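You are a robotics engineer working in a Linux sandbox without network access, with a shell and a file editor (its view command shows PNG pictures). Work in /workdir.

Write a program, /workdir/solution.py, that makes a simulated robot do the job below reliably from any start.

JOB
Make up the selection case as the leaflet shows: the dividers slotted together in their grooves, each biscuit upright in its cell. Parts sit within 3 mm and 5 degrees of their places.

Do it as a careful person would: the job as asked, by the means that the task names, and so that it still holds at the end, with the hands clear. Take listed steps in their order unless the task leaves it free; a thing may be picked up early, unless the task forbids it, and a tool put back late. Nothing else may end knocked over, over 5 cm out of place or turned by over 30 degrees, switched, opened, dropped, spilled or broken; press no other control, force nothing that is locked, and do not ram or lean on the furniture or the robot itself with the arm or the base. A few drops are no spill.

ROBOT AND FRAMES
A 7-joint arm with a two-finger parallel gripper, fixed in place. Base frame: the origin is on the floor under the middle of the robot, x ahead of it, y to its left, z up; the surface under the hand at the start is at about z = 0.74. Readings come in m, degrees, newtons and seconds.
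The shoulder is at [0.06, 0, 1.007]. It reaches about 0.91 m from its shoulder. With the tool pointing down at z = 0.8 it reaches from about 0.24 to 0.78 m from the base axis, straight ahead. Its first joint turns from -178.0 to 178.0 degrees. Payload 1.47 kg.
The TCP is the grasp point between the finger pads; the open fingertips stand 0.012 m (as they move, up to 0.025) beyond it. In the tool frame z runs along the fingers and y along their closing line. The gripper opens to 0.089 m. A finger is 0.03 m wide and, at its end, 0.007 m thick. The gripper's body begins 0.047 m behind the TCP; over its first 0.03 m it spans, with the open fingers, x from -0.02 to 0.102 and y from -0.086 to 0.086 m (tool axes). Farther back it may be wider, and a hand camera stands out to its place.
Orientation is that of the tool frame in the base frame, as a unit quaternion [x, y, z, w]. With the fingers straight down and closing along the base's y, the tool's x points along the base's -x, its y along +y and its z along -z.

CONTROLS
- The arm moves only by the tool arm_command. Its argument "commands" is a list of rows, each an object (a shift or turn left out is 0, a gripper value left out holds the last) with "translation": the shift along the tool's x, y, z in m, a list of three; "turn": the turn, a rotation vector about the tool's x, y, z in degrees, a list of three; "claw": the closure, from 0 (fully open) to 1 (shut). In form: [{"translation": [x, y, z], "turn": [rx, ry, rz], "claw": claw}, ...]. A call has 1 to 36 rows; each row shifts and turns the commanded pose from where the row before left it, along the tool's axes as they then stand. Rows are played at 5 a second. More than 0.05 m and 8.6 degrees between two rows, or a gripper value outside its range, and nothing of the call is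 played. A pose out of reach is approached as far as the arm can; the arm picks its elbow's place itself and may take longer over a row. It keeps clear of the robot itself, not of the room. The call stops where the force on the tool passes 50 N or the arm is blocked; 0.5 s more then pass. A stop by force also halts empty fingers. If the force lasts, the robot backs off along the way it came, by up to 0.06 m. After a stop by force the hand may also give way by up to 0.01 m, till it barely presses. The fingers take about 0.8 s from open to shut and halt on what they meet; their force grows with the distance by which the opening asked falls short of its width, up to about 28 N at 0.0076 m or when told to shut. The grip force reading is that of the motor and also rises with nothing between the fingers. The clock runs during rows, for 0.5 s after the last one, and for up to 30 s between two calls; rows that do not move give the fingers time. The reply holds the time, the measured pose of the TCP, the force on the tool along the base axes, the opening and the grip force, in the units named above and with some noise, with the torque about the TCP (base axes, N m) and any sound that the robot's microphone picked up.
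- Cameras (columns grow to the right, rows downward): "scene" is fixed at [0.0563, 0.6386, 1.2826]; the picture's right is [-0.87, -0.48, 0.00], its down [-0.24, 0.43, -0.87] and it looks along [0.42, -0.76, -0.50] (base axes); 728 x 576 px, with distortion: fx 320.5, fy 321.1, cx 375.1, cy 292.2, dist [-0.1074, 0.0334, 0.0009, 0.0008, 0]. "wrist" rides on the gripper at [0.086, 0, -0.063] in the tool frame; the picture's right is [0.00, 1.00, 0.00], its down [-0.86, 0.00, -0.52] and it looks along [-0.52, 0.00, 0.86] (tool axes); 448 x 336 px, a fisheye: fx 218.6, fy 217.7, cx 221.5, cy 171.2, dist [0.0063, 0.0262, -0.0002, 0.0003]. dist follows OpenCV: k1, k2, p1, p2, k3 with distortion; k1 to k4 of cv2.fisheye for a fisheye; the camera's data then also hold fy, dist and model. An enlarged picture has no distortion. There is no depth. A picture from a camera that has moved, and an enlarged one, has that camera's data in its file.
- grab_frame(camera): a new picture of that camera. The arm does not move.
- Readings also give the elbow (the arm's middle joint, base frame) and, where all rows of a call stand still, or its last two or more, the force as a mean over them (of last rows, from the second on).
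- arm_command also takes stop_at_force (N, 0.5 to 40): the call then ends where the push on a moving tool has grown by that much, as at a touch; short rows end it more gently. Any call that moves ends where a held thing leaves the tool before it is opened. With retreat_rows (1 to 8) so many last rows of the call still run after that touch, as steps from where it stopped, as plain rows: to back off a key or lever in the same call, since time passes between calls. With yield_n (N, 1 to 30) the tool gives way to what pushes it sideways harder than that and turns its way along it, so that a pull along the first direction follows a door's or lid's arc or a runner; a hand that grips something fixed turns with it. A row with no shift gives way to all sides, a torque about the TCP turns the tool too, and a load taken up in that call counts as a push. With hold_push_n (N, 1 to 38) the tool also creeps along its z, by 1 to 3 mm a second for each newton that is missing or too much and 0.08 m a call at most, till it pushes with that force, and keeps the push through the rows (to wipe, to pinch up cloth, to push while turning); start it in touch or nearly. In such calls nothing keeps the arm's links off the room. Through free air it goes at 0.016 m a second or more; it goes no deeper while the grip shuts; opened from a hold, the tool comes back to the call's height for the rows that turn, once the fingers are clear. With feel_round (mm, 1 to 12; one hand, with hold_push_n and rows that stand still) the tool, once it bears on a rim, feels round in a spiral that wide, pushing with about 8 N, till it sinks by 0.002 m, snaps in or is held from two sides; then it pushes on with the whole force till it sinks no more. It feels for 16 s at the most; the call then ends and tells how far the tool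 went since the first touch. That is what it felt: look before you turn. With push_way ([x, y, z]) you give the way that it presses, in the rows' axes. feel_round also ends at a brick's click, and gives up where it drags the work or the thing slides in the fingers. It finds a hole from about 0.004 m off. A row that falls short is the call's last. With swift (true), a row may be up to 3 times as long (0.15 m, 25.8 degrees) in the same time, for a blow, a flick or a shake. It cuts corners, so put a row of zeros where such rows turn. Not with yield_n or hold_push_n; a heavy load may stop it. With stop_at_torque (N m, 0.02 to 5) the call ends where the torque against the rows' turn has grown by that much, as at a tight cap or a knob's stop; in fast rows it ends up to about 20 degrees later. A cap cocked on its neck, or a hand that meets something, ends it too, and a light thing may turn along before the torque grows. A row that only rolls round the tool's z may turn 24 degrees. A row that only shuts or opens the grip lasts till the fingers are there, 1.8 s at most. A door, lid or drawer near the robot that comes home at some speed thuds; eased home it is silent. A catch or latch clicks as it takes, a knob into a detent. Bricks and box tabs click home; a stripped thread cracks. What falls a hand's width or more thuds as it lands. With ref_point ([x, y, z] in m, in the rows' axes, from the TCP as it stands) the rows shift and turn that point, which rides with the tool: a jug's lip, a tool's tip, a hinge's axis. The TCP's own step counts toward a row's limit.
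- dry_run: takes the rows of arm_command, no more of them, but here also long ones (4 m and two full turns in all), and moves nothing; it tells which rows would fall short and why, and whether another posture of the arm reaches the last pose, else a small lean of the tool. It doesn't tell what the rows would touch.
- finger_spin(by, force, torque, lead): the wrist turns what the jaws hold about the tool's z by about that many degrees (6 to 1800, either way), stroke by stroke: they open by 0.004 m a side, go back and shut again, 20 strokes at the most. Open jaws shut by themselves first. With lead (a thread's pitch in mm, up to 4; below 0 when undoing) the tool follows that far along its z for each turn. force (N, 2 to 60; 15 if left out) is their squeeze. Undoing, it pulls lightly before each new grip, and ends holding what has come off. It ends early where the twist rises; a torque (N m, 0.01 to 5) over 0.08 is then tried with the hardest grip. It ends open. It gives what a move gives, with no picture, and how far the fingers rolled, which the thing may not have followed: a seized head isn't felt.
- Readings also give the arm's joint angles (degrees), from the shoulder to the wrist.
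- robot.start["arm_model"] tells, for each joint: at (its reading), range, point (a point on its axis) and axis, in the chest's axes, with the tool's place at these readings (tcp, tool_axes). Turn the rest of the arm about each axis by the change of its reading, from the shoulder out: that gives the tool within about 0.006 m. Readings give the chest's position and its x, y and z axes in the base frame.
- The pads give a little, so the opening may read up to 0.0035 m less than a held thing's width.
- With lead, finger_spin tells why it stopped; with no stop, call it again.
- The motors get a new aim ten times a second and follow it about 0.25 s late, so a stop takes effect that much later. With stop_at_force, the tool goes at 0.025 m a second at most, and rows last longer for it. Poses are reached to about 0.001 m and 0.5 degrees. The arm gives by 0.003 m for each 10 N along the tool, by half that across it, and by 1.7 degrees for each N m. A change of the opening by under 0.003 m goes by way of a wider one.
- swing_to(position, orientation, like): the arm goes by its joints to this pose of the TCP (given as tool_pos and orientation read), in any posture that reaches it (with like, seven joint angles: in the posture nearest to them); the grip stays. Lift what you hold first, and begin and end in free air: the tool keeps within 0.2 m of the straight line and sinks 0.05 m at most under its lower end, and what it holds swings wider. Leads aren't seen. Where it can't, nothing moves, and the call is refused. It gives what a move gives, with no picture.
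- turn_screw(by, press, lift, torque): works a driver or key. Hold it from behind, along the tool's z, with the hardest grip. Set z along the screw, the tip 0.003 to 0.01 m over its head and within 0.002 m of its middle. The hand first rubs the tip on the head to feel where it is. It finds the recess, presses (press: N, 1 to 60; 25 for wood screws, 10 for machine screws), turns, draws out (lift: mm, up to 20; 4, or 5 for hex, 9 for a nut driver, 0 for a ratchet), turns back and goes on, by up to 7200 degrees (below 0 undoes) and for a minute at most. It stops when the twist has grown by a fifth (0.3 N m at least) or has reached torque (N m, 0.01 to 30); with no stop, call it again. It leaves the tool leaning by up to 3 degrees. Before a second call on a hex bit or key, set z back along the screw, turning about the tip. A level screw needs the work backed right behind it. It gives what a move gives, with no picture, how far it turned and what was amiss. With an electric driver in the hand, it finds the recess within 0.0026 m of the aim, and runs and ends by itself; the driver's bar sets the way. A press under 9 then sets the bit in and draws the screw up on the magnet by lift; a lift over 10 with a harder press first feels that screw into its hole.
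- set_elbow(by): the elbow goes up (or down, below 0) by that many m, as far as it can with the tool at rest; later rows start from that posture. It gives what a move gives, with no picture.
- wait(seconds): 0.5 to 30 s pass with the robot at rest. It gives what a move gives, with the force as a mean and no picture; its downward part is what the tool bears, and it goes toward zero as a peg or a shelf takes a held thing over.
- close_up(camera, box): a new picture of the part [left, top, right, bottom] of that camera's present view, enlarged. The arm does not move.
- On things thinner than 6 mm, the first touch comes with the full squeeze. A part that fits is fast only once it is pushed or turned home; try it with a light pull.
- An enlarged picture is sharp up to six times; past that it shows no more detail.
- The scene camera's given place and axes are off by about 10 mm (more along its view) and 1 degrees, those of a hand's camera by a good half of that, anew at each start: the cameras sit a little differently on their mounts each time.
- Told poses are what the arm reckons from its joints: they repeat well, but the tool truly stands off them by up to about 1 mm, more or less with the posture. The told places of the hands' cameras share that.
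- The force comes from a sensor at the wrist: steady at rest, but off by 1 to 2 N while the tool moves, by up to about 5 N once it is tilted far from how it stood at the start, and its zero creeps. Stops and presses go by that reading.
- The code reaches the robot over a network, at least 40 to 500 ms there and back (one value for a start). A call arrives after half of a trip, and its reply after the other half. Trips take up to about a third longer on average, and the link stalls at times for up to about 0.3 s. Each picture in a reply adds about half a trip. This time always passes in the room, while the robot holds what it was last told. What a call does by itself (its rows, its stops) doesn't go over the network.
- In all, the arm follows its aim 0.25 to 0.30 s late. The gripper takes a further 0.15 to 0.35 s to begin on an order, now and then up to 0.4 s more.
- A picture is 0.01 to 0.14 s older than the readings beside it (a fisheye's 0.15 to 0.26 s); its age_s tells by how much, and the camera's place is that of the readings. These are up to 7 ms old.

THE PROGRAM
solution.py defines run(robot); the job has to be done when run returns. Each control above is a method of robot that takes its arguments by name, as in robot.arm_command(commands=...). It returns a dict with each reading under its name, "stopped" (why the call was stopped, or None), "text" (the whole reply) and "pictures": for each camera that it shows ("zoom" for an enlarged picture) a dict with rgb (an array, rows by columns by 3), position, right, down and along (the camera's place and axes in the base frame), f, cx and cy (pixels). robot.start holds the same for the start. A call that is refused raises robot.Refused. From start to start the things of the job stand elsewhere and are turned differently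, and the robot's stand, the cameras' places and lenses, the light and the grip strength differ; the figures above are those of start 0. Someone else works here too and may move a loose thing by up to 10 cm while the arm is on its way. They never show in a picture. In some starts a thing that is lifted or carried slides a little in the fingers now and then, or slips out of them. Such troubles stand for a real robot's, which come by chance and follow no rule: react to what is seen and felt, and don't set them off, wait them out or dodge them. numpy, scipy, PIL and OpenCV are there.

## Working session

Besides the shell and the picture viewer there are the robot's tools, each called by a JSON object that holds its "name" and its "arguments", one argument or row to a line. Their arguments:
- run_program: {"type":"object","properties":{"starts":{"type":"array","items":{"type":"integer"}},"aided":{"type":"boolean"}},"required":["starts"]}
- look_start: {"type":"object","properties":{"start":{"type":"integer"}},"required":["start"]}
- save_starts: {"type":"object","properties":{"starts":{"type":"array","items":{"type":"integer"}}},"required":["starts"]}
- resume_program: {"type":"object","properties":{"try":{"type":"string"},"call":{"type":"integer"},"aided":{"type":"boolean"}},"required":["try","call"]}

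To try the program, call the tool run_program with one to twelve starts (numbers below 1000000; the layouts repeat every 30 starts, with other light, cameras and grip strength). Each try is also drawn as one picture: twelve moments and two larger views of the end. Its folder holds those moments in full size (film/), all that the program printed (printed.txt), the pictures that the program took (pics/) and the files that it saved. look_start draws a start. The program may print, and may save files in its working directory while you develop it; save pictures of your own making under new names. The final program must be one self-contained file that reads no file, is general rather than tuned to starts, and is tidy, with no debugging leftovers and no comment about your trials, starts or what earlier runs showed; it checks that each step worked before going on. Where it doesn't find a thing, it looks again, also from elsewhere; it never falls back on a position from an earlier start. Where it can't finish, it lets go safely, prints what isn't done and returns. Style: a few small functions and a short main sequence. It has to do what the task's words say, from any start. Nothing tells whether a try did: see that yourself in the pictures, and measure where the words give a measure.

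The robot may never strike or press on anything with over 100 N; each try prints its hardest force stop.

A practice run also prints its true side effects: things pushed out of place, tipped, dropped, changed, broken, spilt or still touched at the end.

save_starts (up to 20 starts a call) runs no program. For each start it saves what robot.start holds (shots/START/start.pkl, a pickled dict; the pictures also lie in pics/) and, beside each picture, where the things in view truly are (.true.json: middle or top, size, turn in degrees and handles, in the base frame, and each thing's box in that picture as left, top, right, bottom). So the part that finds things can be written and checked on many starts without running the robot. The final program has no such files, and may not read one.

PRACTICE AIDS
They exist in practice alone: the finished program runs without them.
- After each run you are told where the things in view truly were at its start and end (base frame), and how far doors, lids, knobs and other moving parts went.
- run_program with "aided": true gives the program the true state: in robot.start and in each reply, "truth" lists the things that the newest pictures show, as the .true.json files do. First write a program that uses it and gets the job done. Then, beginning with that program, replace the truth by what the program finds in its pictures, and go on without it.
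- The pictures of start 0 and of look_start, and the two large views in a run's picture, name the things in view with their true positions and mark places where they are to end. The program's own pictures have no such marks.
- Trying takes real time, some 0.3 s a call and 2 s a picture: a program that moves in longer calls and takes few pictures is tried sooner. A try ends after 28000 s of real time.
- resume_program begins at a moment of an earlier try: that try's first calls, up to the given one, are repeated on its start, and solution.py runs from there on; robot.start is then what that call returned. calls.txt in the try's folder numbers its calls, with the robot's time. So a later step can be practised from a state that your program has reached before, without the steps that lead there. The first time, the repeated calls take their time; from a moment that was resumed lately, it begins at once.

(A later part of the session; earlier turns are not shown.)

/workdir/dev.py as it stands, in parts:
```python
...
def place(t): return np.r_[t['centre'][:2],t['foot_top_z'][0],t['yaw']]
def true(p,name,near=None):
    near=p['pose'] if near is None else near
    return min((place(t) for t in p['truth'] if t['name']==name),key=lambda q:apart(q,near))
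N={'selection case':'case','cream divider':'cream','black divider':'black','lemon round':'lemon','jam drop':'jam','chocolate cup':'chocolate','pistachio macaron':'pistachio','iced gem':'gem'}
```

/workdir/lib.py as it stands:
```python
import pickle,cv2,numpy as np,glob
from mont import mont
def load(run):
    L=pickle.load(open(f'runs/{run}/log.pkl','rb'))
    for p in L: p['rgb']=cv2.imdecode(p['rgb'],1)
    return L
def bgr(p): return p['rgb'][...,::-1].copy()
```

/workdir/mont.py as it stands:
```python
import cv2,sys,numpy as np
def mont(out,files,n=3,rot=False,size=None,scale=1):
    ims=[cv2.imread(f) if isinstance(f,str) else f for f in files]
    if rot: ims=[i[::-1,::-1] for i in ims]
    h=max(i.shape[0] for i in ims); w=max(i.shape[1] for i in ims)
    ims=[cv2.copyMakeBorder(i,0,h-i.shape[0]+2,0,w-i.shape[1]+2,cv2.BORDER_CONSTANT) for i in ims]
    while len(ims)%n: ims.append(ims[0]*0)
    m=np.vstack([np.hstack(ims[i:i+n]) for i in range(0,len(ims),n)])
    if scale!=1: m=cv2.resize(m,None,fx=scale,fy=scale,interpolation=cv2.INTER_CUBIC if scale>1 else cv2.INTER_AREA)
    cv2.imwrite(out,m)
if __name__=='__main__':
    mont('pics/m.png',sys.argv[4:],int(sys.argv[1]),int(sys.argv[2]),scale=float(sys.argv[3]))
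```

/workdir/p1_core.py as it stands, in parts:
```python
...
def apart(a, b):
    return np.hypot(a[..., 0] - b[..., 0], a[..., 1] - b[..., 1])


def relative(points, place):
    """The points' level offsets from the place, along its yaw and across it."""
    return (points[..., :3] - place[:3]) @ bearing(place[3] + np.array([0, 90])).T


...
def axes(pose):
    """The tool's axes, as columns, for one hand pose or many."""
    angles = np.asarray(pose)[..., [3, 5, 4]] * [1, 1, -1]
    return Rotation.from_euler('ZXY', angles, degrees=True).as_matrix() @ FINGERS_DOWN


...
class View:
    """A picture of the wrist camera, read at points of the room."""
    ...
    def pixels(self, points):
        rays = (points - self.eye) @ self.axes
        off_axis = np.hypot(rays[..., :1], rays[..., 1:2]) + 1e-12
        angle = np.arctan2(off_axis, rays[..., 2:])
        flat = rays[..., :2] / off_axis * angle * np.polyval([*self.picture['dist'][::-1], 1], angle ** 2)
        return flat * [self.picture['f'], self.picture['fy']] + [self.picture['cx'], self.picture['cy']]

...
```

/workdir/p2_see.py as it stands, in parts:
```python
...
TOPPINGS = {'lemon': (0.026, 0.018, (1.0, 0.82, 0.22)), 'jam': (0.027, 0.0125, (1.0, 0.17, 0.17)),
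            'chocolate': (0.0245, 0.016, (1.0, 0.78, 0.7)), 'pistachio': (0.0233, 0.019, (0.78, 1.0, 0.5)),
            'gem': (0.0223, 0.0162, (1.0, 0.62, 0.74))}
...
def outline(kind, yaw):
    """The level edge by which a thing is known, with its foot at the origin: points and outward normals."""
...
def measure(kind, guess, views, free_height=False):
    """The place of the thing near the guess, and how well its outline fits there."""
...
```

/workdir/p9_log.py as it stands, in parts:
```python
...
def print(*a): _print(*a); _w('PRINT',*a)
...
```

```bash
cd /workdir && cut -c1-170 runs/011_start32/trace.txt
```

```text
   2.5 scan
  14.1   measure 3 scan case [ 0.6067  0.0497  0.74   12.75  ] s0.11 err [-4.3  1.7  0. ] dyaw 89.8 tilt 0
  25.7 cal (array([ 0.0013,  0.0033, -0.0101, -0.0071,  0.0082, -0.0019]), np.float64(0.34642229390566326))
  25.7   measure 5  case [ 0.6106  0.0472  0.74   12.55  ] s0.24 err [-0.4 -0.8  0. ] dyaw 89.6 tilt 0
  25.7 loose cre(0.60,0.28)0.45 cre(0.56,0.28)0.43 cre(0.96,0.28)0.26 cre(0.60,0.02)0.24 bla(0.68,0.30)0.66 bla(0.64,0.29)0.62 bla(0.49,-0.20)0.49 bla(0.60,-0.30)0.38 lem
  25.7 INSTALL ('cream', 0, 0.5, 0)
  37.1   sight 6 cream [  0.6053   0.2857   0.748  -84.85  ] s0.38 err [ 0.3 -0.3  0. ] dyaw 0.1 tilt 0
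  44.0   measure 7 install cream [  0.6053   0.2855   0.7489 -84.85  ] s0.45 err [ 0.3 -0.5  0.9] dyaw 0.1 tilt 0
  50.0    lower [-0.3  0.4  0.1] [0.1, -0.1, 0.2]
  53.2   picked [ 0.6052  0.2859  0.7812 95.5134  0.3931 -0.2624] 0.004 23.1
  56.4   measure 8 install case [  0.6103   0.0478   0.74   102.45  ] s0.49 err [-0.7 -0.2  0. ] dyaw -0.6 tilt 0
  61.1    lower [0.4 0.5 2.6] [0.3, 0.1, 0.7]
  65.9   measure 9 install case [  0.6105   0.0479   0.74   102.55  ] s0.49 err [-0.5 -0.1  0. ] dyaw 0.6 tilt 0
  65.9   measure 9 install cream [  0.5801   0.0416   0.7463 102.65  ] s0.60 err [ 0.1 -0.4  0.3] dyaw -0.4 tilt 0
  65.9 INSTALL ('cream', 0, -0.5, 0)
  74.3   sight 10 cream [  0.5645   0.2819   0.748  -84.6   ] s0.44 err [-0.5 -0.1  0. ] dyaw 0.4 tilt 0
  81.2   measure 11 install cream [  0.5648   0.281    0.7494 -84.6   ] s0.41 err [-0.2 -1.   1.4] dyaw 0.4 tilt 0
  87.1    lower [-0.4 -0.5  0.2] [0.0, 0.0, 0.3]
  90.2   picked [ 0.5644  0.2805  0.7816 95.5144  0.0849  0.0771] 0.004 22.4
  93.1   measure 12 install case [  0.6103   0.0478   0.74   102.55  ] s0.47 err [-0.7 -0.2  0. ] dyaw 0.6 tilt 0
  97.9    lower [0.8 0.2 3.4] [-0.2, 0.0, 0.7]
 102.7   measure 13 install case [  0.6103   0.0478   0.74   102.65  ] s0.45 err [-0.7 -0.2  0. ] dyaw -0.4 tilt 0
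 102.7   measure 13 install cream [  0.6399   0.0552   0.7471 102.5   ] s0.55 err [-0.1 -0.8  1.1] dyaw 0.5 tilt 0
 102.7 INSTALL ('black', 0.5, 0, 90)
 111.0   sight 14 black [  0.6842   0.2926   0.748  -84.5   ] s0.64 err [ 0.2 -0.4  0. ] dyaw 0.5 tilt 0
 113.1   measure 15 install black [  0.6841   0.2921   0.7487 -84.7   ] s0.62 err [ 0.1 -0.9  0.7] dyaw 0.3 tilt 0
 119.0    lower [0.2 0.1 0.2] [-0.1, -0.1, 0.3]
 122.3   picked [  0.6843   0.2923   0.7811 -85.0561   0.007    0.1619] 0.004 22.9
 126.6   measure 16 install case [  0.6106   0.0475   0.74   102.65  ] s0.49 err [-0.4 -0.5  0. ] dyaw -0.4 tilt 0
 131.4    lower [-0.1  0.4  2.6] [-0.1, 0.0, 0.6]
 136.4   measure 17 install case [  0.6097   0.0471   0.74   102.75  ] s0.48 err [-0.3 -0.9  0. ] dyaw -0.2 tilt 0
 136.4   measure 17 install black [  0.6036   0.0773   0.7481 192.85  ] s0.59 err [ 1.6 -0.7  2.1] dyaw -0.1 tilt 0
 136.4 INSTALL ('black', -0.5, 0, 90)
 142.4   sight 18 black [  0.6446   0.2884   0.748  -84.9   ] s0.55 err [-0.4 -1.6  0. ] dyaw 0.1 tilt 0
 144.5   measure 19 install black [  0.6446   0.2882   0.7489 -84.9   ] s0.62 err [-0.4 -1.8  0.9] dyaw 0.1 tilt 0
 150.4    lower [-0.2 -0.7  0.8] [0.0, -0.2, 0.1]
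 153.7   picked [  0.6444   0.2875   0.7818 -84.8933   0.2609   0.3939] 0.004 23.6
 158.1   measure 20 install case [  0.6096   0.0476   0.74   102.85  ] s0.52 err [-0.4 -0.4  0. ] dyaw -0.2 tilt 0
 164.2    lower [0.4 0.3 2.8] [0.1, 0.4, 0.9]
 168.8   measure 21 install case [  0.6092   0.0473   0.74   102.85  ] s0.50 err [ 0.2 -0.7  0. ] dyaw -0.2 tilt 0
 168.8   measure 21 install black [  0.6169   0.0167   0.7481 192.85  ] s0.57 err [ 1.9 -0.3  2.1] dyaw -0.2 tilt 0
 168.8 INSTALL ('lemon', 0, 0, 0)
 175.1   sight 22 lemon [ 0.63  -0.284  0.742  0.   ] s0.47 err [-0. -0. -2.] dyaw 0.0 tilt 0
 177.2   measure 23 install lemon [ 0.6295 -0.2847  0.7436  0.    ] s0.45 err [-0.5 -0.7 -0.4] dyaw 0.0 tilt 0
 183.2    lower [ 0.8  0.7 -0.4] [0.0, -0.1, 0.0]
 187.1   picked [  0.6306  -0.2835   0.7829 -90.1621  -0.       0.    ] 0.04 14.3
 194.0   measure 24 install case [  0.609    0.0472   0.74   102.75  ] s0.45 err [-0.  -0.8  0. ] dyaw -0.2 tilt 0
 200.3    lower [ 0.   0.6 -0.7] [0.0, -0.1, -0.2]
 210.5   measure 25 install case [  0.6084   0.0467   0.74   102.85  ] s0.50 err [-0.6 -1.3  0. ] dyaw -0.2 tilt 0
 210.5   measure 25 install lemon [  0.61     0.0452   0.746  102.85  ] s0.50 err [-0.   0.2  0. ] dyaw -0.0 tilt 0
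 210.5 INSTALL ('jam', -1, 0, 0)
 218.2   sight 26 jam [ 0.8548 -0.209   0.742   0.    ] s0.52 err [-1.2 -1.   2. ] dyaw 0.0 tilt 0
 220.3   measure 27 install jam [ 0.8555 -0.2086  0.7393  0.    ] s0.47 err [-0.5 -0.6 -0.7] dyaw 0.0 tilt 0
 226.3    lower [-0.3 -0.3 -0.7] [-0.8, 0.0, 1.4]
 230.1   picked [ 0.8443 -0.2153  0.7689 30.1149 44.8891  0.359 ] 0.0392 12.6
 230.1   spot [ 0.642 -0.134  0.74   0.   ]
 230.1   SET_DOWN
 237.3    lower [0.1 0.5 5.7] [-0.8, -0.2, 1.5]
 240.5 INSTALL ('jam', -1, 0, 0)
 245.8   sight 28 jam [ 0.6417 -0.134   0.74    0.    ] s0.40 err [-0.3  0.  -4. ] dyaw 0.0 tilt 0
 247.9   measure 29 install jam [ 0.6412 -0.1351  0.7444  0.    ] s0.44 err [-0.8 -1.1  0.4] dyaw 0.0 tilt 0
 252.3    lower [ 0.5  0.8 -0.2] [0.1, -0.2, -0.1]
 256.0   picked [  0.6417  -0.1347   0.7835 -89.8379   0.0002   0.1621] 0.04 14.3
 263.0   measure 30 install case [  0.6086   0.0467   0.74   102.85  ] s0.38 err [-0.4 -1.3  0. ] dyaw -0.2 tilt 0
 269.0    lower [0.  0.1 0.3] [0.1, -0.2, -0.1]
 279.2   measure 31 install case [  0.6082   0.0472   0.74   102.85  ] s0.48 err [-0.8 -0.8  0. ] dyaw -0.2 tilt 0
 279.2   measure 31 install jam [  0.6213  -0.0146   0.746  102.85  ] s0.41 err [-0.7 -0.6  0. ] dyaw -0.0 tilt 0
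 279.2 INSTALL ('jam', 1, 0, 0)
 283.9   sight 32 jam [ 0.4148 -0.0963  0.742   0.    ] s0.36 err [-1.2 -1.3  2. ] dyaw -0.0 tilt 0
 286.0   measure 33 install jam [ 0.415  -0.0961  0.7409  0.    ] s0.39 err [-1.  -1.1  0.9] dyaw -0.0 tilt 0
 290.6    lower [0.5 0.1 0.4] [0.0, -0.1, -0.1]
 294.5   picked [  0.4155  -0.0959   0.7806 -90.4049   0.4859   0.0017] 0.0392 11.8
 301.4   measure 34 install case [  0.609    0.0466   0.74   103.05  ] s0.37 err [ 0.  -1.4  0. ] dyaw 0.0 tilt 0
 307.8    lower [ 0.   0.1 -0.3] [0.1, -0.4, -0.3]
 317.9   measure 35 install case [  0.6081   0.0467   0.74   102.75  ] s0.52 err [-0.9 -1.3  0. ] dyaw -0.2 tilt 0
 317.9   measure 35 install jam [  0.5946   0.1043   0.746  102.75  ] s0.44 err [-0.4 -0.7  0. ] dyaw 0.0 tilt 0
 317.9 INSTALL ('chocolate', 0, 1, 0)
 322.0   sight 36 chocolate [0.6416 0.1342 0.742  0.    ] s0.05 err [198.6 100.2   2. ] dyaw -0.0 tilt 0
 322.0 scan
 338.9   measure 40 scan case [ 0.6083  0.0467  0.74   12.9   ] s0.23 err [-0.7 -1.3  0. ] dyaw 89.9 tilt 0
 338.9 loose cho(0.44,0.03)0.42 cho(0.40,-0.31)0.35 cho(0.66,0.14)0.31 cho(0.62,0.13)0.28 pis(0.43,0.12)0.52 pis(0.54,-0.27)0.48 gem(0.60,-0.20)0.51 gem(0.37,-0.19)0.47 g
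 349.0   sight 41 chocolate [0.663  0.1375 0.742  0.    ] s0.00 err [220.  103.5   2. ] dyaw -0.0 tilt 0
 352.1   sight 42 chocolate [0.4427 0.033  0.742  0.    ] s0.54 err [-0.3 -1.   2. ] dyaw -0.0 tilt 0
 354.1   measure 43 install chocolate [0.4427 0.0335 0.7397 0.    ] s0.54 err [-0.3 -0.5 -0.3] dyaw -0.0 tilt 0
 360.1    lower [ 0.3 -0.7  0.2] [0.2, -0.3, -0.2]
 363.2   picked [  0.4421   0.0334   0.7793 -90.405    0.0813  -0.0807] 0.0397 13.1
 370.2   measure 44 install case [  0.6086   0.0473   0.74   102.9   ] s0.45 err [-0.4 -0.7  0. ] dyaw -0.1 tilt 0
 376.4    lower [-0.7 -0.6 -0. ] [0.2, -0.4, -0.3]
 386.6   measure 45 install case [  0.6075   0.0471   0.74   102.9   ] s0.48 err [-0.5 -0.9  0. ] dyaw -0.1 tilt 0
 386.6   measure 45 install chocolate [  0.5465   0.0314   0.746  102.9   ] s0.54 err [-0.5 -0.6  0. ] dyaw 0.0 tilt 0
 386.6 INSTALL ('chocolate', 0, -1, 0)
 390.4   sight 46 chocolate [0.6124 0.1324 0.742  0.    ] s0.09 err [ 65.4 100.4  -4. ] dyaw -0.0 tilt 0
 390.4 scan
 407.3   measure 50 scan case [ 0.6078  0.0464  0.74   12.8   ] s0.24 err [-0.2 -1.6  0. ] dyaw 89.8 tilt 0
 407.3 loose cho(0.40,-0.31)0.36 cho(0.57,0.12)0.31 cho(0.62,0.13)0.27 cho(0.66,0.14)0.24 pis(0.54,-0.27)0.54 pis(0.43,0.12)0.53 gem(0.60,-0.20)0.52 gem(0.37,-0.19)0.50 g
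 417.3   sight 51 chocolate [0.5607 0.1143 0.755  0.    ] s0.03 err [13.7 82.3  9. ] dyaw -0.0 tilt 0
 419.4   sight 52 chocolate [0.615  0.1318 0.742  0.    ] s0.08 err [68.  99.8 -4. ] dyaw -0.0 tilt 0
 423.9   sight 53 chocolate [ 0.3977 -0.3098  0.742   0.    ] s0.59 err [-0.3 -0.8  2. ] dyaw 0.0 tilt 0
 426.0   measure 54 install chocolate [ 0.3977 -0.3095  0.7399  0.    ] s0.57 err [-0.3 -0.5 -0.1] dyaw 0.0 tilt 0
 431.9    lower [-0.5  0.4 -0.1] [0.1, -0.3, -0.1]
 435.7   picked [  0.3969  -0.3091   0.7791 -89.5138   0.0807  -0.0814] 0.0397 14.2
 442.7   measure 55 install case [  0.6078   0.0467   0.74   102.9   ] s0.46 err [-0.2 -1.3  0. ] dyaw -0.1 tilt 0
 447.4    lower [0.1 0.  0.2] [0.1, -0.4, -0.3]
 457.6   measure 56 install case [  0.6075   0.0469   0.74   103.    ] s0.48 err [-0.5 -1.1  0. ] dyaw 0.0 tilt 0
 457.6   measure 56 install chocolate [  0.6674   0.0581   0.746  103.    ] s0.59 err [-0.6  0.1  0. ] dyaw -0.0 tilt 0
 457.6 INSTALL ('pistachio', -1, 1, 0)
 462.1   sight 57 pistachio [0.4284 0.1234 0.742  0.    ] s0.38 err [ 0.4 -1.6  2. ] dyaw 0.0 tilt 0
 464.1   measure 58 install pistachio [0.4282 0.1236 0.7403 0.    ] s0.32 err [ 0.2 -1.4  0.3] dyaw 0.0 tilt 0
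 470.1    lower [ 0.1 -0.4  0.2] [0.1, -0.5, -0.1]
 473.2   picked [  0.4282   0.1232   0.7796 -90.4046   0.0796   0.4052] 0.0397 13.4
 480.1   measure 59 install case [  0.608    0.0467   0.74   103.    ] s0.36 err [-0.  -1.3  0. ] dyaw 0.0 tilt 0
 485.1    lower [-0.3  0.6 -0.2] [0.2, -0.3, -0.3]
 495.2   measure 60 install case [  0.6076   0.0471   0.74   102.9   ] s0.47 err [-0.4  0.1  0. ] dyaw -0.1 tilt 0
 495.2   measure 60 install pistachio [  0.5614  -0.0289   0.746  102.9   ] s0.42 err [ 0.4 -0.9  0. ] dyaw -0.0 tilt 0
 495.2 INSTALL ('pistachio', 1, -1, 0)
 500.1   sight 61 pistachio [ 0.5359 -0.2733  0.742   0.    ] s0.42 err [-0.1 -0.3 -2. ] dyaw 0.0 tilt 0
 502.1   measure 62 install pistachio [ 0.5359 -0.2738  0.7443  0.    ] s0.35 err [-0.1 -0.8  0.3] dyaw 0.0 tilt 0
 508.1    lower [ 0.3  0.2 -0.2] [0.3, -0.5, -0.1]
 511.8   picked [  0.5362  -0.2735   0.7833 -89.919   -0.3239   0.0002] 0.04 15.1
 518.7   measure 63 install case [  0.6079   0.0457   0.74   102.55  ] s0.39 err [-0.1 -1.3  0. ] dyaw -0.4 tilt 0
 525.0    lower [-0.1  0.7 -0.7] [0.3, -0.4, -0.2]
 535.2   measure 64 install case [  0.6076   0.047    0.74   102.8   ] s0.51 err [-0.4 -0.   0. ] dyaw -0.2 tilt 0
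 535.2   measure 64 install pistachio [  0.6544   0.1187   0.746  102.8   ] s0.47 err [-0.6 -0.3  0. ] dyaw -0.0 tilt 0
 535.2 INSTALL ('gem', 1, 1, 0)
 540.2   sight 65 gem [ 0.596  -0.1979  0.742   0.    ] s0.34 err [ 0.   0.1 -2. ] dyaw 0.0 tilt 0
 542.3   measure 66 install gem [ 0.5958 -0.1986  0.7448  0.    ] s0.33 err [-0.2 -0.6  0.8] dyaw 0.0 tilt 0
 546.7    lower [ 0.6  0.6 -0.5] [0.2, -0.5, -0.2]
 550.5   picked [  0.5964  -0.198    0.7835 -90.       0.1621   0.    ] 0.0397 14.4
 557.5   measure 67 install case [  0.6082   0.0466   0.74   102.8   ] s0.37 err [ 0.2 -0.4  0. ] dyaw -0.2 tilt 0
 563.6    lower [-0.1 -0.1 -0.1] [0.3, -0.3, -0.4]
 573.8   measure 68 install case [  0.6075   0.0467   0.74   102.9   ] s0.49 err [-0.5 -0.3  0. ] dyaw -0.1 tilt 0
 573.8   measure 68 install gem [  0.5335   0.092    0.746  102.9   ] s0.32 err [-0.5 -0.   0. ] dyaw -0.0 tilt 0
 573.8 INSTALL ('gem', -1, -1, 0)
 578.8   sight 69 gem [ 0.3683 -0.1868  0.742   0.    ] s0.37 err [-0.7 -0.8  2. ] dyaw 0.0 tilt 0
 580.9   measure 70 install gem [ 0.3683 -0.1866  0.7401  0.    ] s0.32 err [-0.7 -0.6  0.1] dyaw 0.0 tilt 0
 586.8    lower [ 0.5 -0.1  1.2] [0.2, -0.4, -0.1]
 589.9   picked [  0.3688  -0.1867   0.7806 -89.5951  -0.162    0.0006] 0.0397 12.3
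 596.8   measure 71 install case [  0.6079   0.0448   0.74   102.6   ] s0.34 err [-0.1 -2.2  0. ] dyaw -0.4 tilt 0
 602.9    lower [ 0.4 -0.2 -0.2] [0.2, -0.4, -0.5]
 613.3   measure 72 install case [  0.6069   0.0462   0.74   103.05  ] s0.46 err [-1.1 -0.8  0. ] dyaw 0.0 tilt 0
 613.3   measure 72 install gem [  0.6814  -0.0038   0.746  103.05  ] s0.37 err [-0.6 -0.8  0. ] dyaw -0.0 tilt 0
 620.9 END [0.8 1.2 0.2 1.  2.2 1.1 2.4 1.2 3.  1.7 2.4 1.5 3.6] tilt 0.0 cpu 19
```

```bash
cd /workdir && cat runs/011_start48/trace.txt | cut -c1-200; tail -n 5 runs/011_start48/calls.txt | cut -c1-600; ls runs/011_start48
```

```text
   5.5 scan
  16.3   measure 3 scan case [ 0.7358  0.2109  0.74   -2.1   ] s0.20 err [3.8 5.9 0. ] dyaw -0.1 tilt 0
  20.1 PRINT the arm fell short of its aim [Part(kind='cream', along=0, across=0.5, turn=0), Part(kind='cream', along=0, across=-0.5, turn=0), Part(kind='black', along=0.5, across=0, turn=90), Part(ki
  22.9 END [280.1 326.4 313.5 282.1 260.  394.2 410.  258.3 136.9 305.2 350.5 248.6 160.7] tilt 0.0 cpu 1
8 16.3 s arm_command
9 16.5 s grab_frame
10 20.1 s arm_command
11 22.9 s arm_command
12 23.1 s grab_frame
calls.txt
film
film.png
log.pkl
pics
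printed.txt
solution.py
trace.txt
```

```bash
cd /workdir && cat dev.py && cat > t_bias.py <<'E'
from dev import *
from lib import load,bgr
import sys
L=load(sys.argv[1])
def VV(p): return View(p,p['pose'],p['width'],p['mount'],p['tint'])
for i,p in enumerate(L):
    if p['part'] and p['part'][0] in TOPPINGS and 'scan' not in p['tag']:
        s=''
        if 0.036<p['width']<0.0415:
            v=VV(p); v.shows=lambda q:np.ones(q.shape[:-1],bool)
            g=np.r_[p['pose'][:3]-0.0392*Z,0]
            t=measure(p['part'][0],g,[v]); s='inhand %s %.2f'%((relative(t.place,p['pose'][[0,1,2,3]])*1e3).round(1),t.score)
        print(i,p['part'][:3],p['pose'].round(4),p['width'],s)
E
python3 t_bias.py 011_start32
```

```text
import pickle,numpy as np,cv2,sys,time
from mont import mont
np.set_printoptions(suppress=True, linewidth=220, precision=2)
for f in ('p1_core.py','p2_see.py','p3_plan.py'):
    try: exec(compile(open(f).read(),f,'exec'))
    except FileNotFoundError: pass
def data():
    F=pickle.load(open('fish.pkl','rb')); M=pickle.load(open('mounts.pkl','rb'))
    for r in F:
        for p in F[r]: p['mount'],p['tint']=M[r]; p['run']=r[9:]
    return F
def V(p,cal=True): return View(p,p['pose'],p['width'],p['mount']*cal,p['tint'])
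def place(t): return np.r_[t['centre'][:2],t['foot_top_z'][0],t['yaw']]
def true(p,name,near=None):
    near=p['pose'] if near is None else near
    return min((place(t) for t in p['truth'] if t['name']==name),key=lambda q:apart(q,near))
N={'selection case':'case','cream divider':'cream','black divider':'black','lemon round':'lemon','jam drop':'jam','chocolate cup':'chocolate','pistachio macaron':'pistachio','iced gem':'gem'}
22 ('lemon', 0, 0) [  0.63  -0.22   0.84 -90.08  -0.16  -0.  ] 0.0541 
23 ('lemon', 0, 0) [  0.63  -0.28   0.83 -90.08  -0.16  -0.  ] 0.0541 
24 ('lemon', 0, 0) [  0.61   0.05   0.83 102.59  -0.11  -0.23] 0.04 inhand [-2.5  1. ] 0.19
25 ('lemon', 0, 0) [  0.61   0.11   0.85 -89.68  -0.24   0.08] 0.0429 
26 ('jam', -1, 0) [ 0.79 -0.24  0.83 29.92 39.91 -0.14] 0.0541 
27 ('jam', -1, 0) [ 0.84 -0.22  0.82 30.11 44.89  0.36] 0.0541 
28 ('jam', -1, 0) [  0.64  -0.07   0.84 -90.    -0.24   0.08] 0.0544 
29 ('jam', -1, 0) [  0.64  -0.13   0.82 -90.16  -0.08  -0.08] 0.0544 
30 ('jam', -1, 0) [  0.62  -0.01   0.83 102.5   -0.27  -0.22] 0.04 inhand [-0.4  0.6] 0.32
31 ('jam', -1, 0) [  0.62   0.05   0.84 -90.    -0.    -0.16] 0.0429 
32 ('jam', 1, 0) [  0.42  -0.03   0.84 -89.92  -0.    -0.16] 0.0541 
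33 ('jam', 1, 0) [  0.41  -0.1    0.83 -89.84  -0.08   0.08] 0.0541 
34 ('jam', 1, 0) [  0.59   0.11   0.83 102.82   0.98   0.05] 0.0392 inhand [-0.7  0.4] 0.31
35 ('jam', 1, 0) [  0.6    0.17   0.85 -90.    -0.     0.16] 0.0424 
36 ('chocolate', 0, 1) [  0.67   0.2    0.84 -90.    -0.16  -0.32] 0.0536 
41 ('chocolate', 0, 1) [  0.66   0.2    0.84 -90.16  -0.32  -0.  ] 0.0536 
42 ('chocolate', 0, 1) [  0.44   0.09   0.84 -90.16   0.08   0.08] 0.0536 
43 ('chocolate', 0, 1) [  0.44   0.03   0.83 -89.84   0.08  -0.08] 0.0536 
44 ('chocolate', 0, 1) [  0.55   0.03   0.83 103.07   0.41   0.03] 0.0397 inhand [-2.6  0.6] 0.23
45 ('chocolate', 0, 1) [  0.55   0.09   0.84 -89.59  -0.24  -0.08] 0.0429 
46 ('chocolate', 0, -1) [  0.62   0.19   0.84 -90.08   0.16   0.  ] 0.0536 
51 ('chocolate', 0, -1) [  0.57   0.18   0.84 -90.    -0.08   0.08] 0.0536 
52 ('chocolate', 0, -1) [  0.62   0.19   0.84 -90.    -0.08   0.08] 0.0536 
53 ('chocolate', 0, -1) [  0.4   -0.25   0.84 -89.84   0.32  -0.  ] 0.0536 
54 ('chocolate', 0, -1) [  0.4   -0.31   0.83 -89.84  -0.16  -0.32] 0.0536 
55 ('chocolate', 0, -1) [  0.67   0.06   0.83 102.5    0.02   0.16] 0.0397 inhand [-2.9  1.1] 0.39
56 ('chocolate', 0, -1) [  0.67   0.12   0.85 -90.08   0.    -0.16] 0.0429 
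57 ('pistachio', -1, 1) [  0.43   0.18   0.84 -90.16   0.16   0.  ] 0.0536 
58 ('pistachio', -1, 1) [  0.43   0.12   0.83 -89.84  -0.08  -0.08] 0.0536 
59 ('pistachio', -1, 1) [  0.56  -0.03   0.83 102.98   0.25   0.05] 0.0397 inhand [-1.5 -1.6] 0.12
60 ('pistachio', -1, 1) [  0.56   0.03   0.84 -90.4    0.    -0.16] 0.0429 
61 ('pistachio', 1, -1) [  0.54  -0.21   0.84 -89.84  -0.    -0.16] 0.0536 
62 ('pistachio', 1, -1) [  0.54  -0.27   0.83 -90.16  -0.08   0.24] 0.0536 
63 ('pistachio', 1, -1) [  0.66   0.12   0.83 102.59  -0.48   0.05] 0.04 inhand [-1.7 -0.2] 0.16
64 ('pistachio', 1, -1) [  0.66   0.18   0.85 -89.84  -0.08  -0.24] 0.0429 
65 ('gem', 1, 1) [  0.6   -0.14   0.84 -90.16  -0.     0.  ] 0.0541 
66 ('gem', 1, 1) [  0.6   -0.2    0.83 -90.16   0.08   0.08] 0.0541 
67 ('gem', 1, 1) [  0.53   0.09   0.83 103.24   0.27   0.21] 0.0392 inhand [-0.6  0.5] 0.23
68 ('gem', 1, 1) [  0.53   0.15   0.85 -89.68  -0.    -0.16] 0.0424 
69 ('gem', -1, -1) [  0.37  -0.13   0.84 -90.     0.16   0.  ] 0.0536 
70 ('gem', -1, -1) [  0.37  -0.19   0.83 -90.16  -0.08   0.08] 0.0536 
71 ('gem', -1, -1) [  0.68  -0.     0.83 102.66  -0.36   0.45] 0.0397 inhand [-0.8 -0. ] 0.24
72 ('gem', -1, -1) [  0.68   0.06   0.85 -90.    -0.     0.  ] 0.0424 
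73 ('gem', -1, -1) [ 0.5   0.05  1.   89.68  0.   -0.16] 0.0424 
```

```bash
cd /workdir && cat > t_bias2.py <<'E'
from dev import *
from lib import load,bgr
import sys
L=load(sys.argv[1])
def VV(p): return View(p,p['pose'],p['width'],p['mount'],p['tint'])
ims=[]
for a,b in ((23,24),(29,30),(54,55),(70,71)):
    k=L[a]['part'][0]; name=[n for n in N if N[n]==k][0]
    t=true(L[a],name)
    for i in (a-1,a,b):
        p=L[i]; v=VV(p)
        g=t if i!=b else np.r_[p['pose'][:3]-0.0392*Z,0]
        m=measure(k,g,[v]); print(i,k,(relative(m.place,np.r_[g[:3],p['pose'][3]])*1e3).round(1),round(m.score,2))
        px=v.pixels(g[:3]+outline(k,0)[0]); c=px.mean(0).astype(int); R=55
        im=cv2.resize(cv2.copyMakeBorder(bgr(p),R,R,R,R,0)[c[1]:c[1]+2*R,c[0]:c[0]+2*R],None,fx=3,fy=3,interpolation=cv2.INTER_CUBIC)
        for q in px[::2]: cv2.circle(im,tuple(((q-c+R+0.5)*3-0.5).round().astype(int)),1,(255,0,0),-1)
        ims.append(im)
mont('pics/m.png',ims,6,scale=0.9)
E
python3 t_bias2.py 011_start32
```

```text
22 lemon [ 0.7 -0.3] 0.47
23 lemon [ 1.1 -0.4] 0.44
24 lemon [-2.6  0.8] 0.35
28 jam [ 1.  -0.7] 0.41
29 jam [ 0.8 -0.7] 0.5
30 jam [-0.4  0.6] 0.32
53 chocolate [ 0.6 -0.4] 0.59
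54 chocolate [ 0.7 -0.1] 0.55
55 chocolate [-3.   0.9] 0.47
69 gem [ 0.5 -0.7] 0.38
70 gem [ 0.7 -0.6] 0.27
71 gem [-1.   0.2] 0.25
```

View /workdir/pics/m.png

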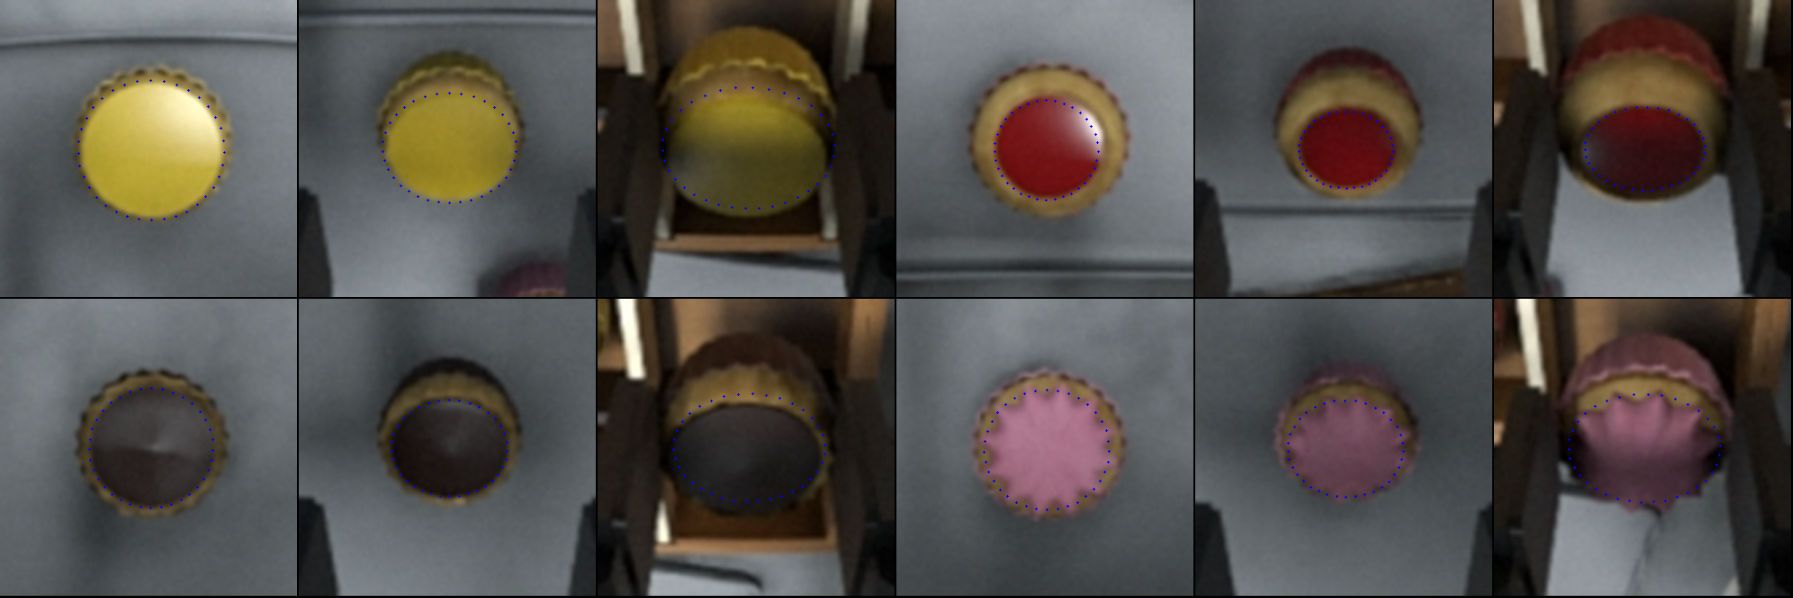

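```bash
cd /workdir && ls runs | tr '\n' ' '; ls runs/008_start16; sed -n 1,200p aided.py | grep -n -E "biscuit|def |0\.0155|0\.034" | head -40
```

```text
002_start1 003_start4 004_start4 005_start4 006_start4 007_start34 008_start10 008_start11 008_start14 008_start16 008_start18 008_start19 009_start34 010_start0 010_start1 010_start13 010_start15 010_start17 010_start2 010_start3 010_start5 010_start6 010_start7 010_start8 010_start9 011_start32 011_start48 calls.txt
film
film.png
log.pkl
pics
printed.txt
solution.py
trace.txt
5:def rot(p): return Rot.from_euler('ZXY', [p[3], p[5], -p[4]], degrees=True).as_matrix() @ FLIP
6:def wrap(a, m=360): return (a + m / 2) % m - m / 2
7:def unit(a): return np.array([np.cos(np.radians(a)), np.sin(np.radians(a)), 0])
8:def slack(p):
11:def az(p): return np.degrees(np.arctan2(p[1], p[0] - 0.06))
12:def at(G, reach, h, lean=0, roll=0):
14:def proj(pic, P):
21:def print(*a): _p(*a, file=_f, flush=True)
24:    def __init__(s, robot): s.r = robot; s.last = robot.start; s.log = []; s.truth = []
26:    def pose(s):
29:    def move(s, *goals, step=0.04, width=None, **k):
43:    def settle(s, g):
49:    def grip(s, w):
51:    def look(s, tag, P=None):
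59:    def near(s, name, p):
61:    def travel(s, g, **k):
65:    def inhand(s, name):
67:def cost(p): return abs(p[4]) + 6 * abs(p[5]) + 0.02 * abs(abs(p[3]) - 90) + 1e4 * max(0, 0.006 - min(slack(p), slack(p + 0.045 * UP))) + 1e3 * (abs(p[3] - az(p)) > 140)
68:def corners(C): return np.array([C['centre'] + 0.1414 * unit(C['yaw'] + 45 + 90 * k) + [0, 0, 0.015] for k in range(4)])
69:def ball(c, r): return c + r * np.r_[np.eye(3), -np.eye(3)]
70:def survey(a):
76:def run(robot):
80:def job(a, robot):
88:    def find(name, t, plan, width):
94:    def carry(name, place):
101:    def lost(name):
121:                t, g = find(name, t, lambda t: min((at(np.r_[t['centre'][:2], t['foot_top_z'][0] + 0.0155], 0.0237 if l <= 20 else 0.017, h, l) for h in range(-130, 131, 10) for l in range(0, 56, 5)), key=lambda p: cost(p) + cost(put(C, min(p[4], 20)))), 0.056)
123:                a.move(g, step=0.02); print(name, g, round(slack(g), 3), a.grip(0.034), a.last['time_s'])
```

```bash
cd /workdir && sed -n 60,135p aided.py | cut -c1-260; cut -c1-170 runs/010_start13/trace.txt | tail -n 32
```

```text
        return min((t for t in s.truth if t['name'] == name), key=lambda t: np.linalg.norm(np.array(t['centre'][:2]) - p[:2]))
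    def travel(s, g, **k):
        a = s.pose; z = max(a[2], g[2], 0.825); a[2] = z; b = g.copy(); b[2] = z
        x = min(a[0], b[0], 0.62); m1 = a.copy(); m2 = b.copy(); m1[0] = m2[0] = x
        s.move(*([a, m1, m2, b, g] if max(a[0], b[0]) > 0.65 else [a, b, g]), **k)
    def inhand(s, name):
        t = s.near(name, s.pose); return (rot(s.pose).T @ (t['centre'] - s.pose[:3]) * 1e3).round(1), 'tilt', t['tilt'], 'yaw', round(wrap(t['yaw'] - s.pose[3], 180)), s.last['gripper_width'], s.last['grasp_force']
def cost(p): return abs(p[4]) + 6 * abs(p[5]) + 0.02 * abs(abs(p[3]) - 90) + 1e4 * max(0, 0.006 - min(slack(p), slack(p + 0.045 * UP))) + 1e3 * (abs(p[3] - az(p)) > 140)
def corners(C): return np.array([C['centre'] + 0.1414 * unit(C['yaw'] + 45 + 90 * k) + [0, 0, 0.015] for k in range(4)])
def ball(c, r): return c + r * np.r_[np.eye(3), -np.eye(3)]
def survey(a):
    T = []
    for y in (-0.17, 0.11, 0.40):
        a.travel(np.array([0.6, y, 1.02, 90, 15, 0]), width=0.089); a.look('survey')
        T += [t for t in a.truth if not any(t['centre'] == u['centre'] for u in T)]
    return T
def run(robot):
    a = Arm(robot)
    try: job(a, robot)
    finally: pickle.dump(a.log, open('log.pkl', 'wb'))
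def job(a, robot):
    a.last = robot.swing_to(position=[0.5, -0.1, 1.02], orientation=Rot.from_matrix(rot([0, 0, 0, 90, 0, 0])).as_quat().tolist(), like=[-12, 0, 0, 105, 0, 70, -102])
    T = survey(a); C = [t for t in T if t['name'] == 'selection case'][0]
    print([t for t in T if 'leaflet' in t['name']])
    for h, z in ((90, 0.92), (0, 0.97), (-90, 0.90)):
        g = min((np.r_[np.array(C['centre'][:2]) - [dx, 0], z, h, l, 0] for l in range(0, 30, 5) for dx in (0, 0.03, 0.06)), key=cost)
        a.move(g, width=0.089 if h else 0.0); a.look('cal'); a.look('calz', corners(C))
        if h >= 0: a.look('fing', a.pose[:3] + np.array([[0.015, y, z] for y in (-1, 1) for z in (-0.015, 0.025)]) * [1, a.last['gripper_width'] / 2 + 0.012, 1] @ rot(a.pose).T)
    def find(name, t, plan, width):
        for i in range(4):
            g = plan(t); a.travel(g + 0.04 * UP, width=width); a.look('hover ' + name); n = a.near(name, np.array(t['centre']))
            moved = np.linalg.norm(np.array(n['centre']) - t['centre']); t = n
            if moved < 0.003: return t, plan(t)
            print('MOVED', name, moved, a.last['time_s'], t['centre'])
    def carry(name, place):
        nonlocal C
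        for i in range(4):
            a.travel(place(C) + 0.04 * UP); a.look('carry ' + name); n = a.near('selection case', a.pose); print('  carried', *a.inhand(name))
            moved = np.linalg.norm(np.array(n['centre']) - C['centre']); C = n
            if moved < 0.004: return place(C)
            print('MOVED case', moved, a.last['time_s'])
    def lost(name):
        a.r.wait(seconds=1); a.travel(g + 0.1 * UP, width=0.089); a.look('lost'); print('LOST', [(t['centre'], t['yaw'], t['tilt'], t['foot_top_z']) for t in a.truth if t['name'] == name])
    for name, turn, side in (('cream divider', 0, 1), ('cream divider', 0, -1), ('black divider', 90, 1), ('black divider', 90, -1)):
        try:
            t = [t for t in T if t['name'] == name][0]; T.remove(t)
            put = lambda C, l: min((at(np.r_[C['centre'][:2], 0.764] + side * 0.031 * unit(C['yaw'] + turn + 90), 0.016 if l else 0.012, C['yaw'] + turn + f, l) for f in (0, 180)), key=cost)
            t, g = find(name, t, lambda t: min((at(np.r_[t['centre'][:2], 0.766], 0.016 if l else 0.012, t['yaw'] + f, l, r) for f in (0, 180) for l in range(0, 36, 5) for r in (0, -3, 3)), key=lambda p: cost(p) + cost(put(C, p[4]))), 0.026)
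            a.look('hoverz ' + name, np.array([t['centre'] + e * 0.1 * unit(t['yaw']) for e in (-1, 1)]))
            a.move(g + 0.02 * UP); e = a.settle(g); print(name, g, round(slack(g), 3), e, a.grip(0), a.last['time_s'])
            a.move(g + 0.02 * UP, step=0.01)
            p = carry(name, lambda C: put(C, g[4])); a.look('carryz ' + name, corners(C))
            e = a.settle(p + 0.028 * UP); a.move(p - 0.002 * UP, step=0.003, stop_at_force=5); print('  down', e, (a.pose - p)[:3] * 1e3, a.last['ft_force'])
            a.grip(0.02); a.move(p + 0.045 * UP, step=0.02); pass
        except Lost: lost(name)
    for name, i, j in (('lemon round', 0, 0), ('jam drop', -1, 0), ('jam drop', 1, 0), ('chocolate cup', 0, 1), ('chocolate cup', 0, -1), ('pistachio macaron', -1, 1), ('pistachio macaron', 1, -1), ('iced gem', 1, 1), ('iced gem', -1, -1)):
        try:
            t = [t for t in T if t['name'] == name][0]; T.remove(t)
            cell = lambda C: np.r_[C['centre'][:2], 0.746] + 0.062 * (i * unit(C['yaw']) + j * unit(C['yaw'] + 90))
            put = lambda C, l: min((at(cell(C) + [0, 0, 0.018], 0.0237, C['yaw'] + f, l) for f in (0, 90, 180, 270)), key=cost)
            for k in range(2):
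                t, g = find(name, t, lambda t: min((at(np.r_[t['centre'][:2], t['foot_top_z'][0] + 0.0155], 0.0237 if l <= 20 else 0.017, h, l) for h in range(-130, 131, 10) for l in range(0, 56, 5)), key=lambda p: cost(p) + cost(put(C, min(p[4], 20)))), 0.056
                a.look('hoverz ' + name, ball(t['centre'], 0.025))
                a.move(g, step=0.02); print(name, g, round(slack(g), 3), a.grip(0.034), a.last['time_s'])
                if g[4] <= 20: break
                q = g.copy(); q[:2] = max(([x, y] for x in np.arange(0.55, 0.7, 0.01) for y in np.arange(-0.05, 0.051, 0.01) + [u for u in T if u['name'] == 'baking tray'][0]['centre'][1]), key=lambda p: min(np.hypot(*(np.array(u['centre'][:2]) - p)) for u in 
                a.move(g + 0.04 * UP, q + 0.04 * UP); a.move(q - 0.005 * UP, step=0.003, stop_at_force=3); a.grip(0.056); a.move(q + 0.04 * UP); a.look('staged'); t = a.near(name, q); print('  staged', t)
            p = carry(name, lambda C: put(C, g[4])); a.look('carryz ' + name, ball(a.pose[:3] + 0.02 * rot(a.pose)[:, 2], 0.025))
            e = a.settle(p + 0.028 * UP); a.move(p + 0.0005 * UP, step=0.003, stop_at_force=3); print('  down', e, (a.pose - p)[:3] * 1e3, a.last['ft_force'])
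            a.grip(0.0425); a.move(p + 0.045 * UP, step=0.02); pass
        except Lost: lost(name)
    a.travel(np.r_[min(C['centre'][0], 0.68), C['centre'][1], 0.92, 90, 15, 0], width=0.089); a.look('end'); a.look('endz', corners(C))
    C = a.near('selection case', a.pose)
    for t in a.truth:
        d = np.array(t['centre']) - C['centre']; print('END', t['name'], (np.array([d @ unit(C['yaw']), d @ unit(C['yaw'] + 90), d[2]]) * 1e3).round(1), t['tilt'])
  carried [ 0.6  0.4 25.9] tilt 0 yaw 63 0.04 18.2
  down [0.7 0.8] [0.1 0.5 0.8] [0.3, 0.2, 0.2]
pistachio macaron [  0.664   -0.234    0.7792 -90.       0.       0.    ] 0.077 (0.04, 17.1) 288.1
  carried [ 1.1  0.1 25.5] tilt 0 yaw -87 0.04 17.0
  down [0.6] [0.5 0.1 0.2] [0.0, 0.1, 0.2]
pistachio macaron [  0.721   -0.164    0.7832 -90.       0.       0.    ] 0.043 (0.0392, 16.5) 313.3
  carried [-1.4  0.1 25.4] tilt 1 yaw -33 0.0392 15.9
  down [1. 1.] [-0.6  0.7  1.9] [-0.1, 0.1, 0.5]
iced gem [  0.8706  -0.1715   0.7702 -10.      30.       0.    ] 0.006 (0.0388, 16.3) 340.6
  staged {'name': 'iced gem', 'centre': [0.559, -0.154, 0.757], 'size': [0.041, 0.041, 0.027], 'yaw': -43.0, 'tilt': 0, 'foot_top_z': [0.744, 0.771]}
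iced gem [  0.559   -0.154    0.7832 -90.       0.       0.    ] 0.202 (0.0392, 15.3) 360.6
  carried [-0.2  0.7 25.7] tilt 0 yaw 46 0.0396 15.5
  down [0.7] [ 0.3 -0.5  0.1] [0.1, 0.2, 0.7]
iced gem [  0.654   -0.029    0.7832 -90.       0.       0.    ] 0.13 (0.0396, 18.3) 382.8
  carried [-0.6  0.6 26.1] tilt 0 yaw 50 0.0396 18.3
  down [0.7] [-0.  -1.2 -0. ] [0.1, 0.2, 0.6]
END selection case [0. 0. 0.] 0
END cream divider [ 0. 31.  3.] 0
END cream divider [ -0. -32.   3.] 0
END black divider [-31.   0.   3.] 0
END black divider [31. -1.  3.] 0
END iced gem [62. 62.  4.] 0
END chocolate cup [ 0. 62.  4.] 0
END pistachio macaron [-61.  62.   4.] 0
END jam drop [-61.   0.   4.] 0
END lemon round [-1.  0.  4.] 0
END jam drop [61. -1.  4.] 0
END pistachio macaron [ 60. -63.   4.] 0
END chocolate cup [ -0. -61.   4.] 0
END iced gem [-61. -62.   4.] 0
END selection leaflet [-55. 234. 118.] 0
END baking tray [245.  -3. -11.] 0
```

```bash
cd /workdir && cat > t_bias3.py <<'E'
import re,glob,numpy as np
np.set_printoptions(suppress=True,linewidth=200,precision=1)
for f in sorted(glob.glob('runs/008*/trace.txt')+glob.glob('runs/010*/trace.txt')):
    c=[];e=[]
    for l in open(f):
        m=re.match(r'\s+carried \[(.*)\] tilt (\S+) yaw (\S+) (\S+)',l)
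        if m and 0.036<float(m[4])<0.042: c.append(np.array(m[1].split(),float))
        m=re.match(r'END (iced|choc|pist|jam|lem).*\[(.*)\]',l)
        if m:
            d=np.array(m[2].split(),float)[:2]
            if np.abs(d).max()<90: e.append(np.linalg.norm((d+31)%62-31))
    c=np.array(c)
    if len(c): print(f[5:16],'x',c[:,0],'ym %.1f'%c[:,1].mean(),'end',np.array(e))
E
python3 t_bias3.py
```

```text
008_start10 x [-0.3 -1.  -0.7 -0.4  0.6 -0.8 -0.5 -1.4 -1.1] ym 0.1 end [1.2 0.8 0.3 0.8 1.  0.9 1.2 0.2 1.3]
008_start11 x [-0.4  0.1 -0.6 -0.3  0.4  0.6  0.5 -0.8  0.9] ym 0.2 end [0.6 0.7 0.4 0.7 0.  0.9 0.6 0.4 0.4]
008_start14 x [-0.9  0.4  0.6  0.3 -0.2 -0.5 -0.9 -0.1] ym -0.2 end [2.  0.6 0.7 1.4 0.6 1.5 0.7 0.1]
008_start16 x [ 0.7  0.1 -0.5 -0.3  0.3  0.2  0.8  0.   0.7] ym 0.3 end [2.2 1.4 1.6 1.  1.4 0.9 1.6 0.4 0.4]
008_start18 x [ 1.3  1.2 -1.   0.3  0.4 -0.6 -1.3  1.3] ym -0.4 end [0.9 0.2 0.2 1.4 1.  1.1 1.3 0.8]
008_start19 x [ 0.6 -0.1  1.2 -0.7 -1.2  0.2 -1.2 -0.2  0.1] ym 0.1 end [1.1 0.1 0.9 1.3 1.4 1.  0.9 0.9 0.1]
010_start0/ x [ 1.5  0.9  0.6 -1.2  0.2  0.6 -0.5  1.   0.4] ym -0.1 end [0.8 1.7 1.  1.6 1.4 0.8 2.2 1.6 1.3]
010_start1/ x [ 0.3  0.6  0.6 -0.6  0.5  0.2  0.2 -0.3  0.7] ym 0.3 end [0.5 0.9 0.5 1.7 1.  2.5 0.5 1.3 1.3]
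010_start13 x [-1.  -0.2 -0.5 -0.   0.6  1.1 -1.4 -0.2 -0.6] ym 0.5 end [0.  0.  1.  1.  1.  1.4 2.2 1.  1. ]
010_start15 x [-0.2 -0.4 -0.1  0.7 -0.5 -0.3  0.8 -1.1 -0.4] ym -0.0 end [0.8 0.2 0.9 1.5 1.  0.8 0.8 1.5 1.1]
010_start17 x [2.4 1.8 1.6 1.3 1.5 0.1 1.8 0.9] ym -0.3 end [2.3 0.5 1.3 2.3 1.7 1.5 1.9 1.3]
010_start2/ x [ 0.1 -0.3 -1.4  0.4 -0.4 -0.2 -0.9 -0.5] ym 0.1 end [0.8 2.1 0.8 0.6 0.  0.9 1.5 0.9]
010_start3/ x [-0.2 -1.2 -0.2  0.2  0.4 -0.9  0.6 -0.  -0.9] ym -0.1 end [1.3 1.2 0.3 0.8 1.  1.2 1.3 0.2 0.3]
010_start5/ x [ 0.3 -0.2  0.2  0.2  0.  -0.1  0.6  0.4 -0.6] ym -0.1 end [0.  1.  1.4 1.  1.  1.4 1.  1.4 1.4]
010_start6/ x [-0.4 -0.2 -1.3  0.1 -0.3  0.1 -0.1 -0.9 -0.4] ym 0.0 end [1.4 2.  1.  1.  0.  1.  0.  1.  0. ]
010_start7/ x [ 0.4  0.2  1.3  1.2 -0.2 -0.6  0.4 -0.7 -0.1] ym 0.3 end [1.2 1.6 1.1 1.7 1.  1.6 2.5 1.3 0.4]
010_start8/ x [-0.8 -0.3 -1.1 -1.  -1.1 -0.1 -1.1 -0.3 -0.6] ym 0.1 end [0.9 2.  0.1 0.1 1.  1.  0.9 1.  1.4]
010_start9/ x [ 0.9  0.1 -0.7 -0.2 -0.2 -0.4 -0.3  0. ] ym 0.5 end [1.5 1.4 0.6 1.  1.7 1.2 0.8 1.2]
```

```bash
cd /workdir && cat > t_bias4.py <<'E'
from dev import *
from lib import load,bgr
import sys
L=load(sys.argv[1])
def VV(p): return View(p,p['pose'],p['width'],p['mount'],p['tint'])
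for i,p in enumerate(L):
    if p['part'] and (0.036<p['width']<0.0415 or p['width']<0.006):
        k=p['part'][0]; name=[n for n in N if N[n]==k][0]
        T=min((t for t in p['truth'] if t['name']==name),key=lambda t:apart(place(t),p['pose'])); t=place(T)
        print(i,k,round(p['pose'][3]),(relative(t,p['pose'][:4])*1e3).round(1),round((p['pose'][2]-t[2])*1e3,1),T['tilt'], 'cam in tool',((p['position']-p['pose'][:3])@axes(p['pose'])*1e3).round(1),p.get('age_s'))
E
python3 t_bias4.py 011_start32
```

```text
8 cream 102 [0.5 0.1] 33.3 0 cam in tool [ 85.9  -0.4 -64.4] 0.164
12 cream 103 [2.2 0.1] 33.8 0 cam in tool [ 85.8  -0.4 -64.4] 0.168
16 black 13 [-1.5 -0.4] 33.1 0 cam in tool [ 85.6   0.5 -64.5] 0.155
20 black 13 [-2.4  0.5] 34.2 1 cam in tool [ 85.7   0.5 -64.1] 0.163
24 lemon 103 [-1.4 -0.5] 39.3 0 cam in tool [ 85.5  -0.6 -64.1] 0.172
30 jam 103 [-0.1 -0.3] 39.1 0 cam in tool [ 85.8  -0.5 -64.5] 0.159
34 jam 103 [-0.8 -0. ] 40.2 1 cam in tool [ 85.7  -0.4 -64.6] 0.169
44 chocolate 103 [-1.2 -0.4] 39.4 0 cam in tool [ 85.7  -0.4 -64.5] 0.17
55 chocolate 103 [-1.3 -0. ] 38.7 0 cam in tool [ 85.5  -0.6 -64.6] 0.183
59 pistachio 103 [-1.8 -0.1] 39.8 0 cam in tool [ 85.6  -0.3 -64.5] 0.179
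63 pistachio 103 [-0.8 -0.3] 39.2 0 cam in tool [ 85.4  -0.5 -64.5] 0.166
67 gem 103 [-0.2 -0.1] 40.0 1 cam in tool [ 85.6  -0.5 -64.4] 0.179
71 gem 103 [-1.5  0.2] 41.0 0 cam in tool [ 85.6  -0.5 -64.3] 0.171
```

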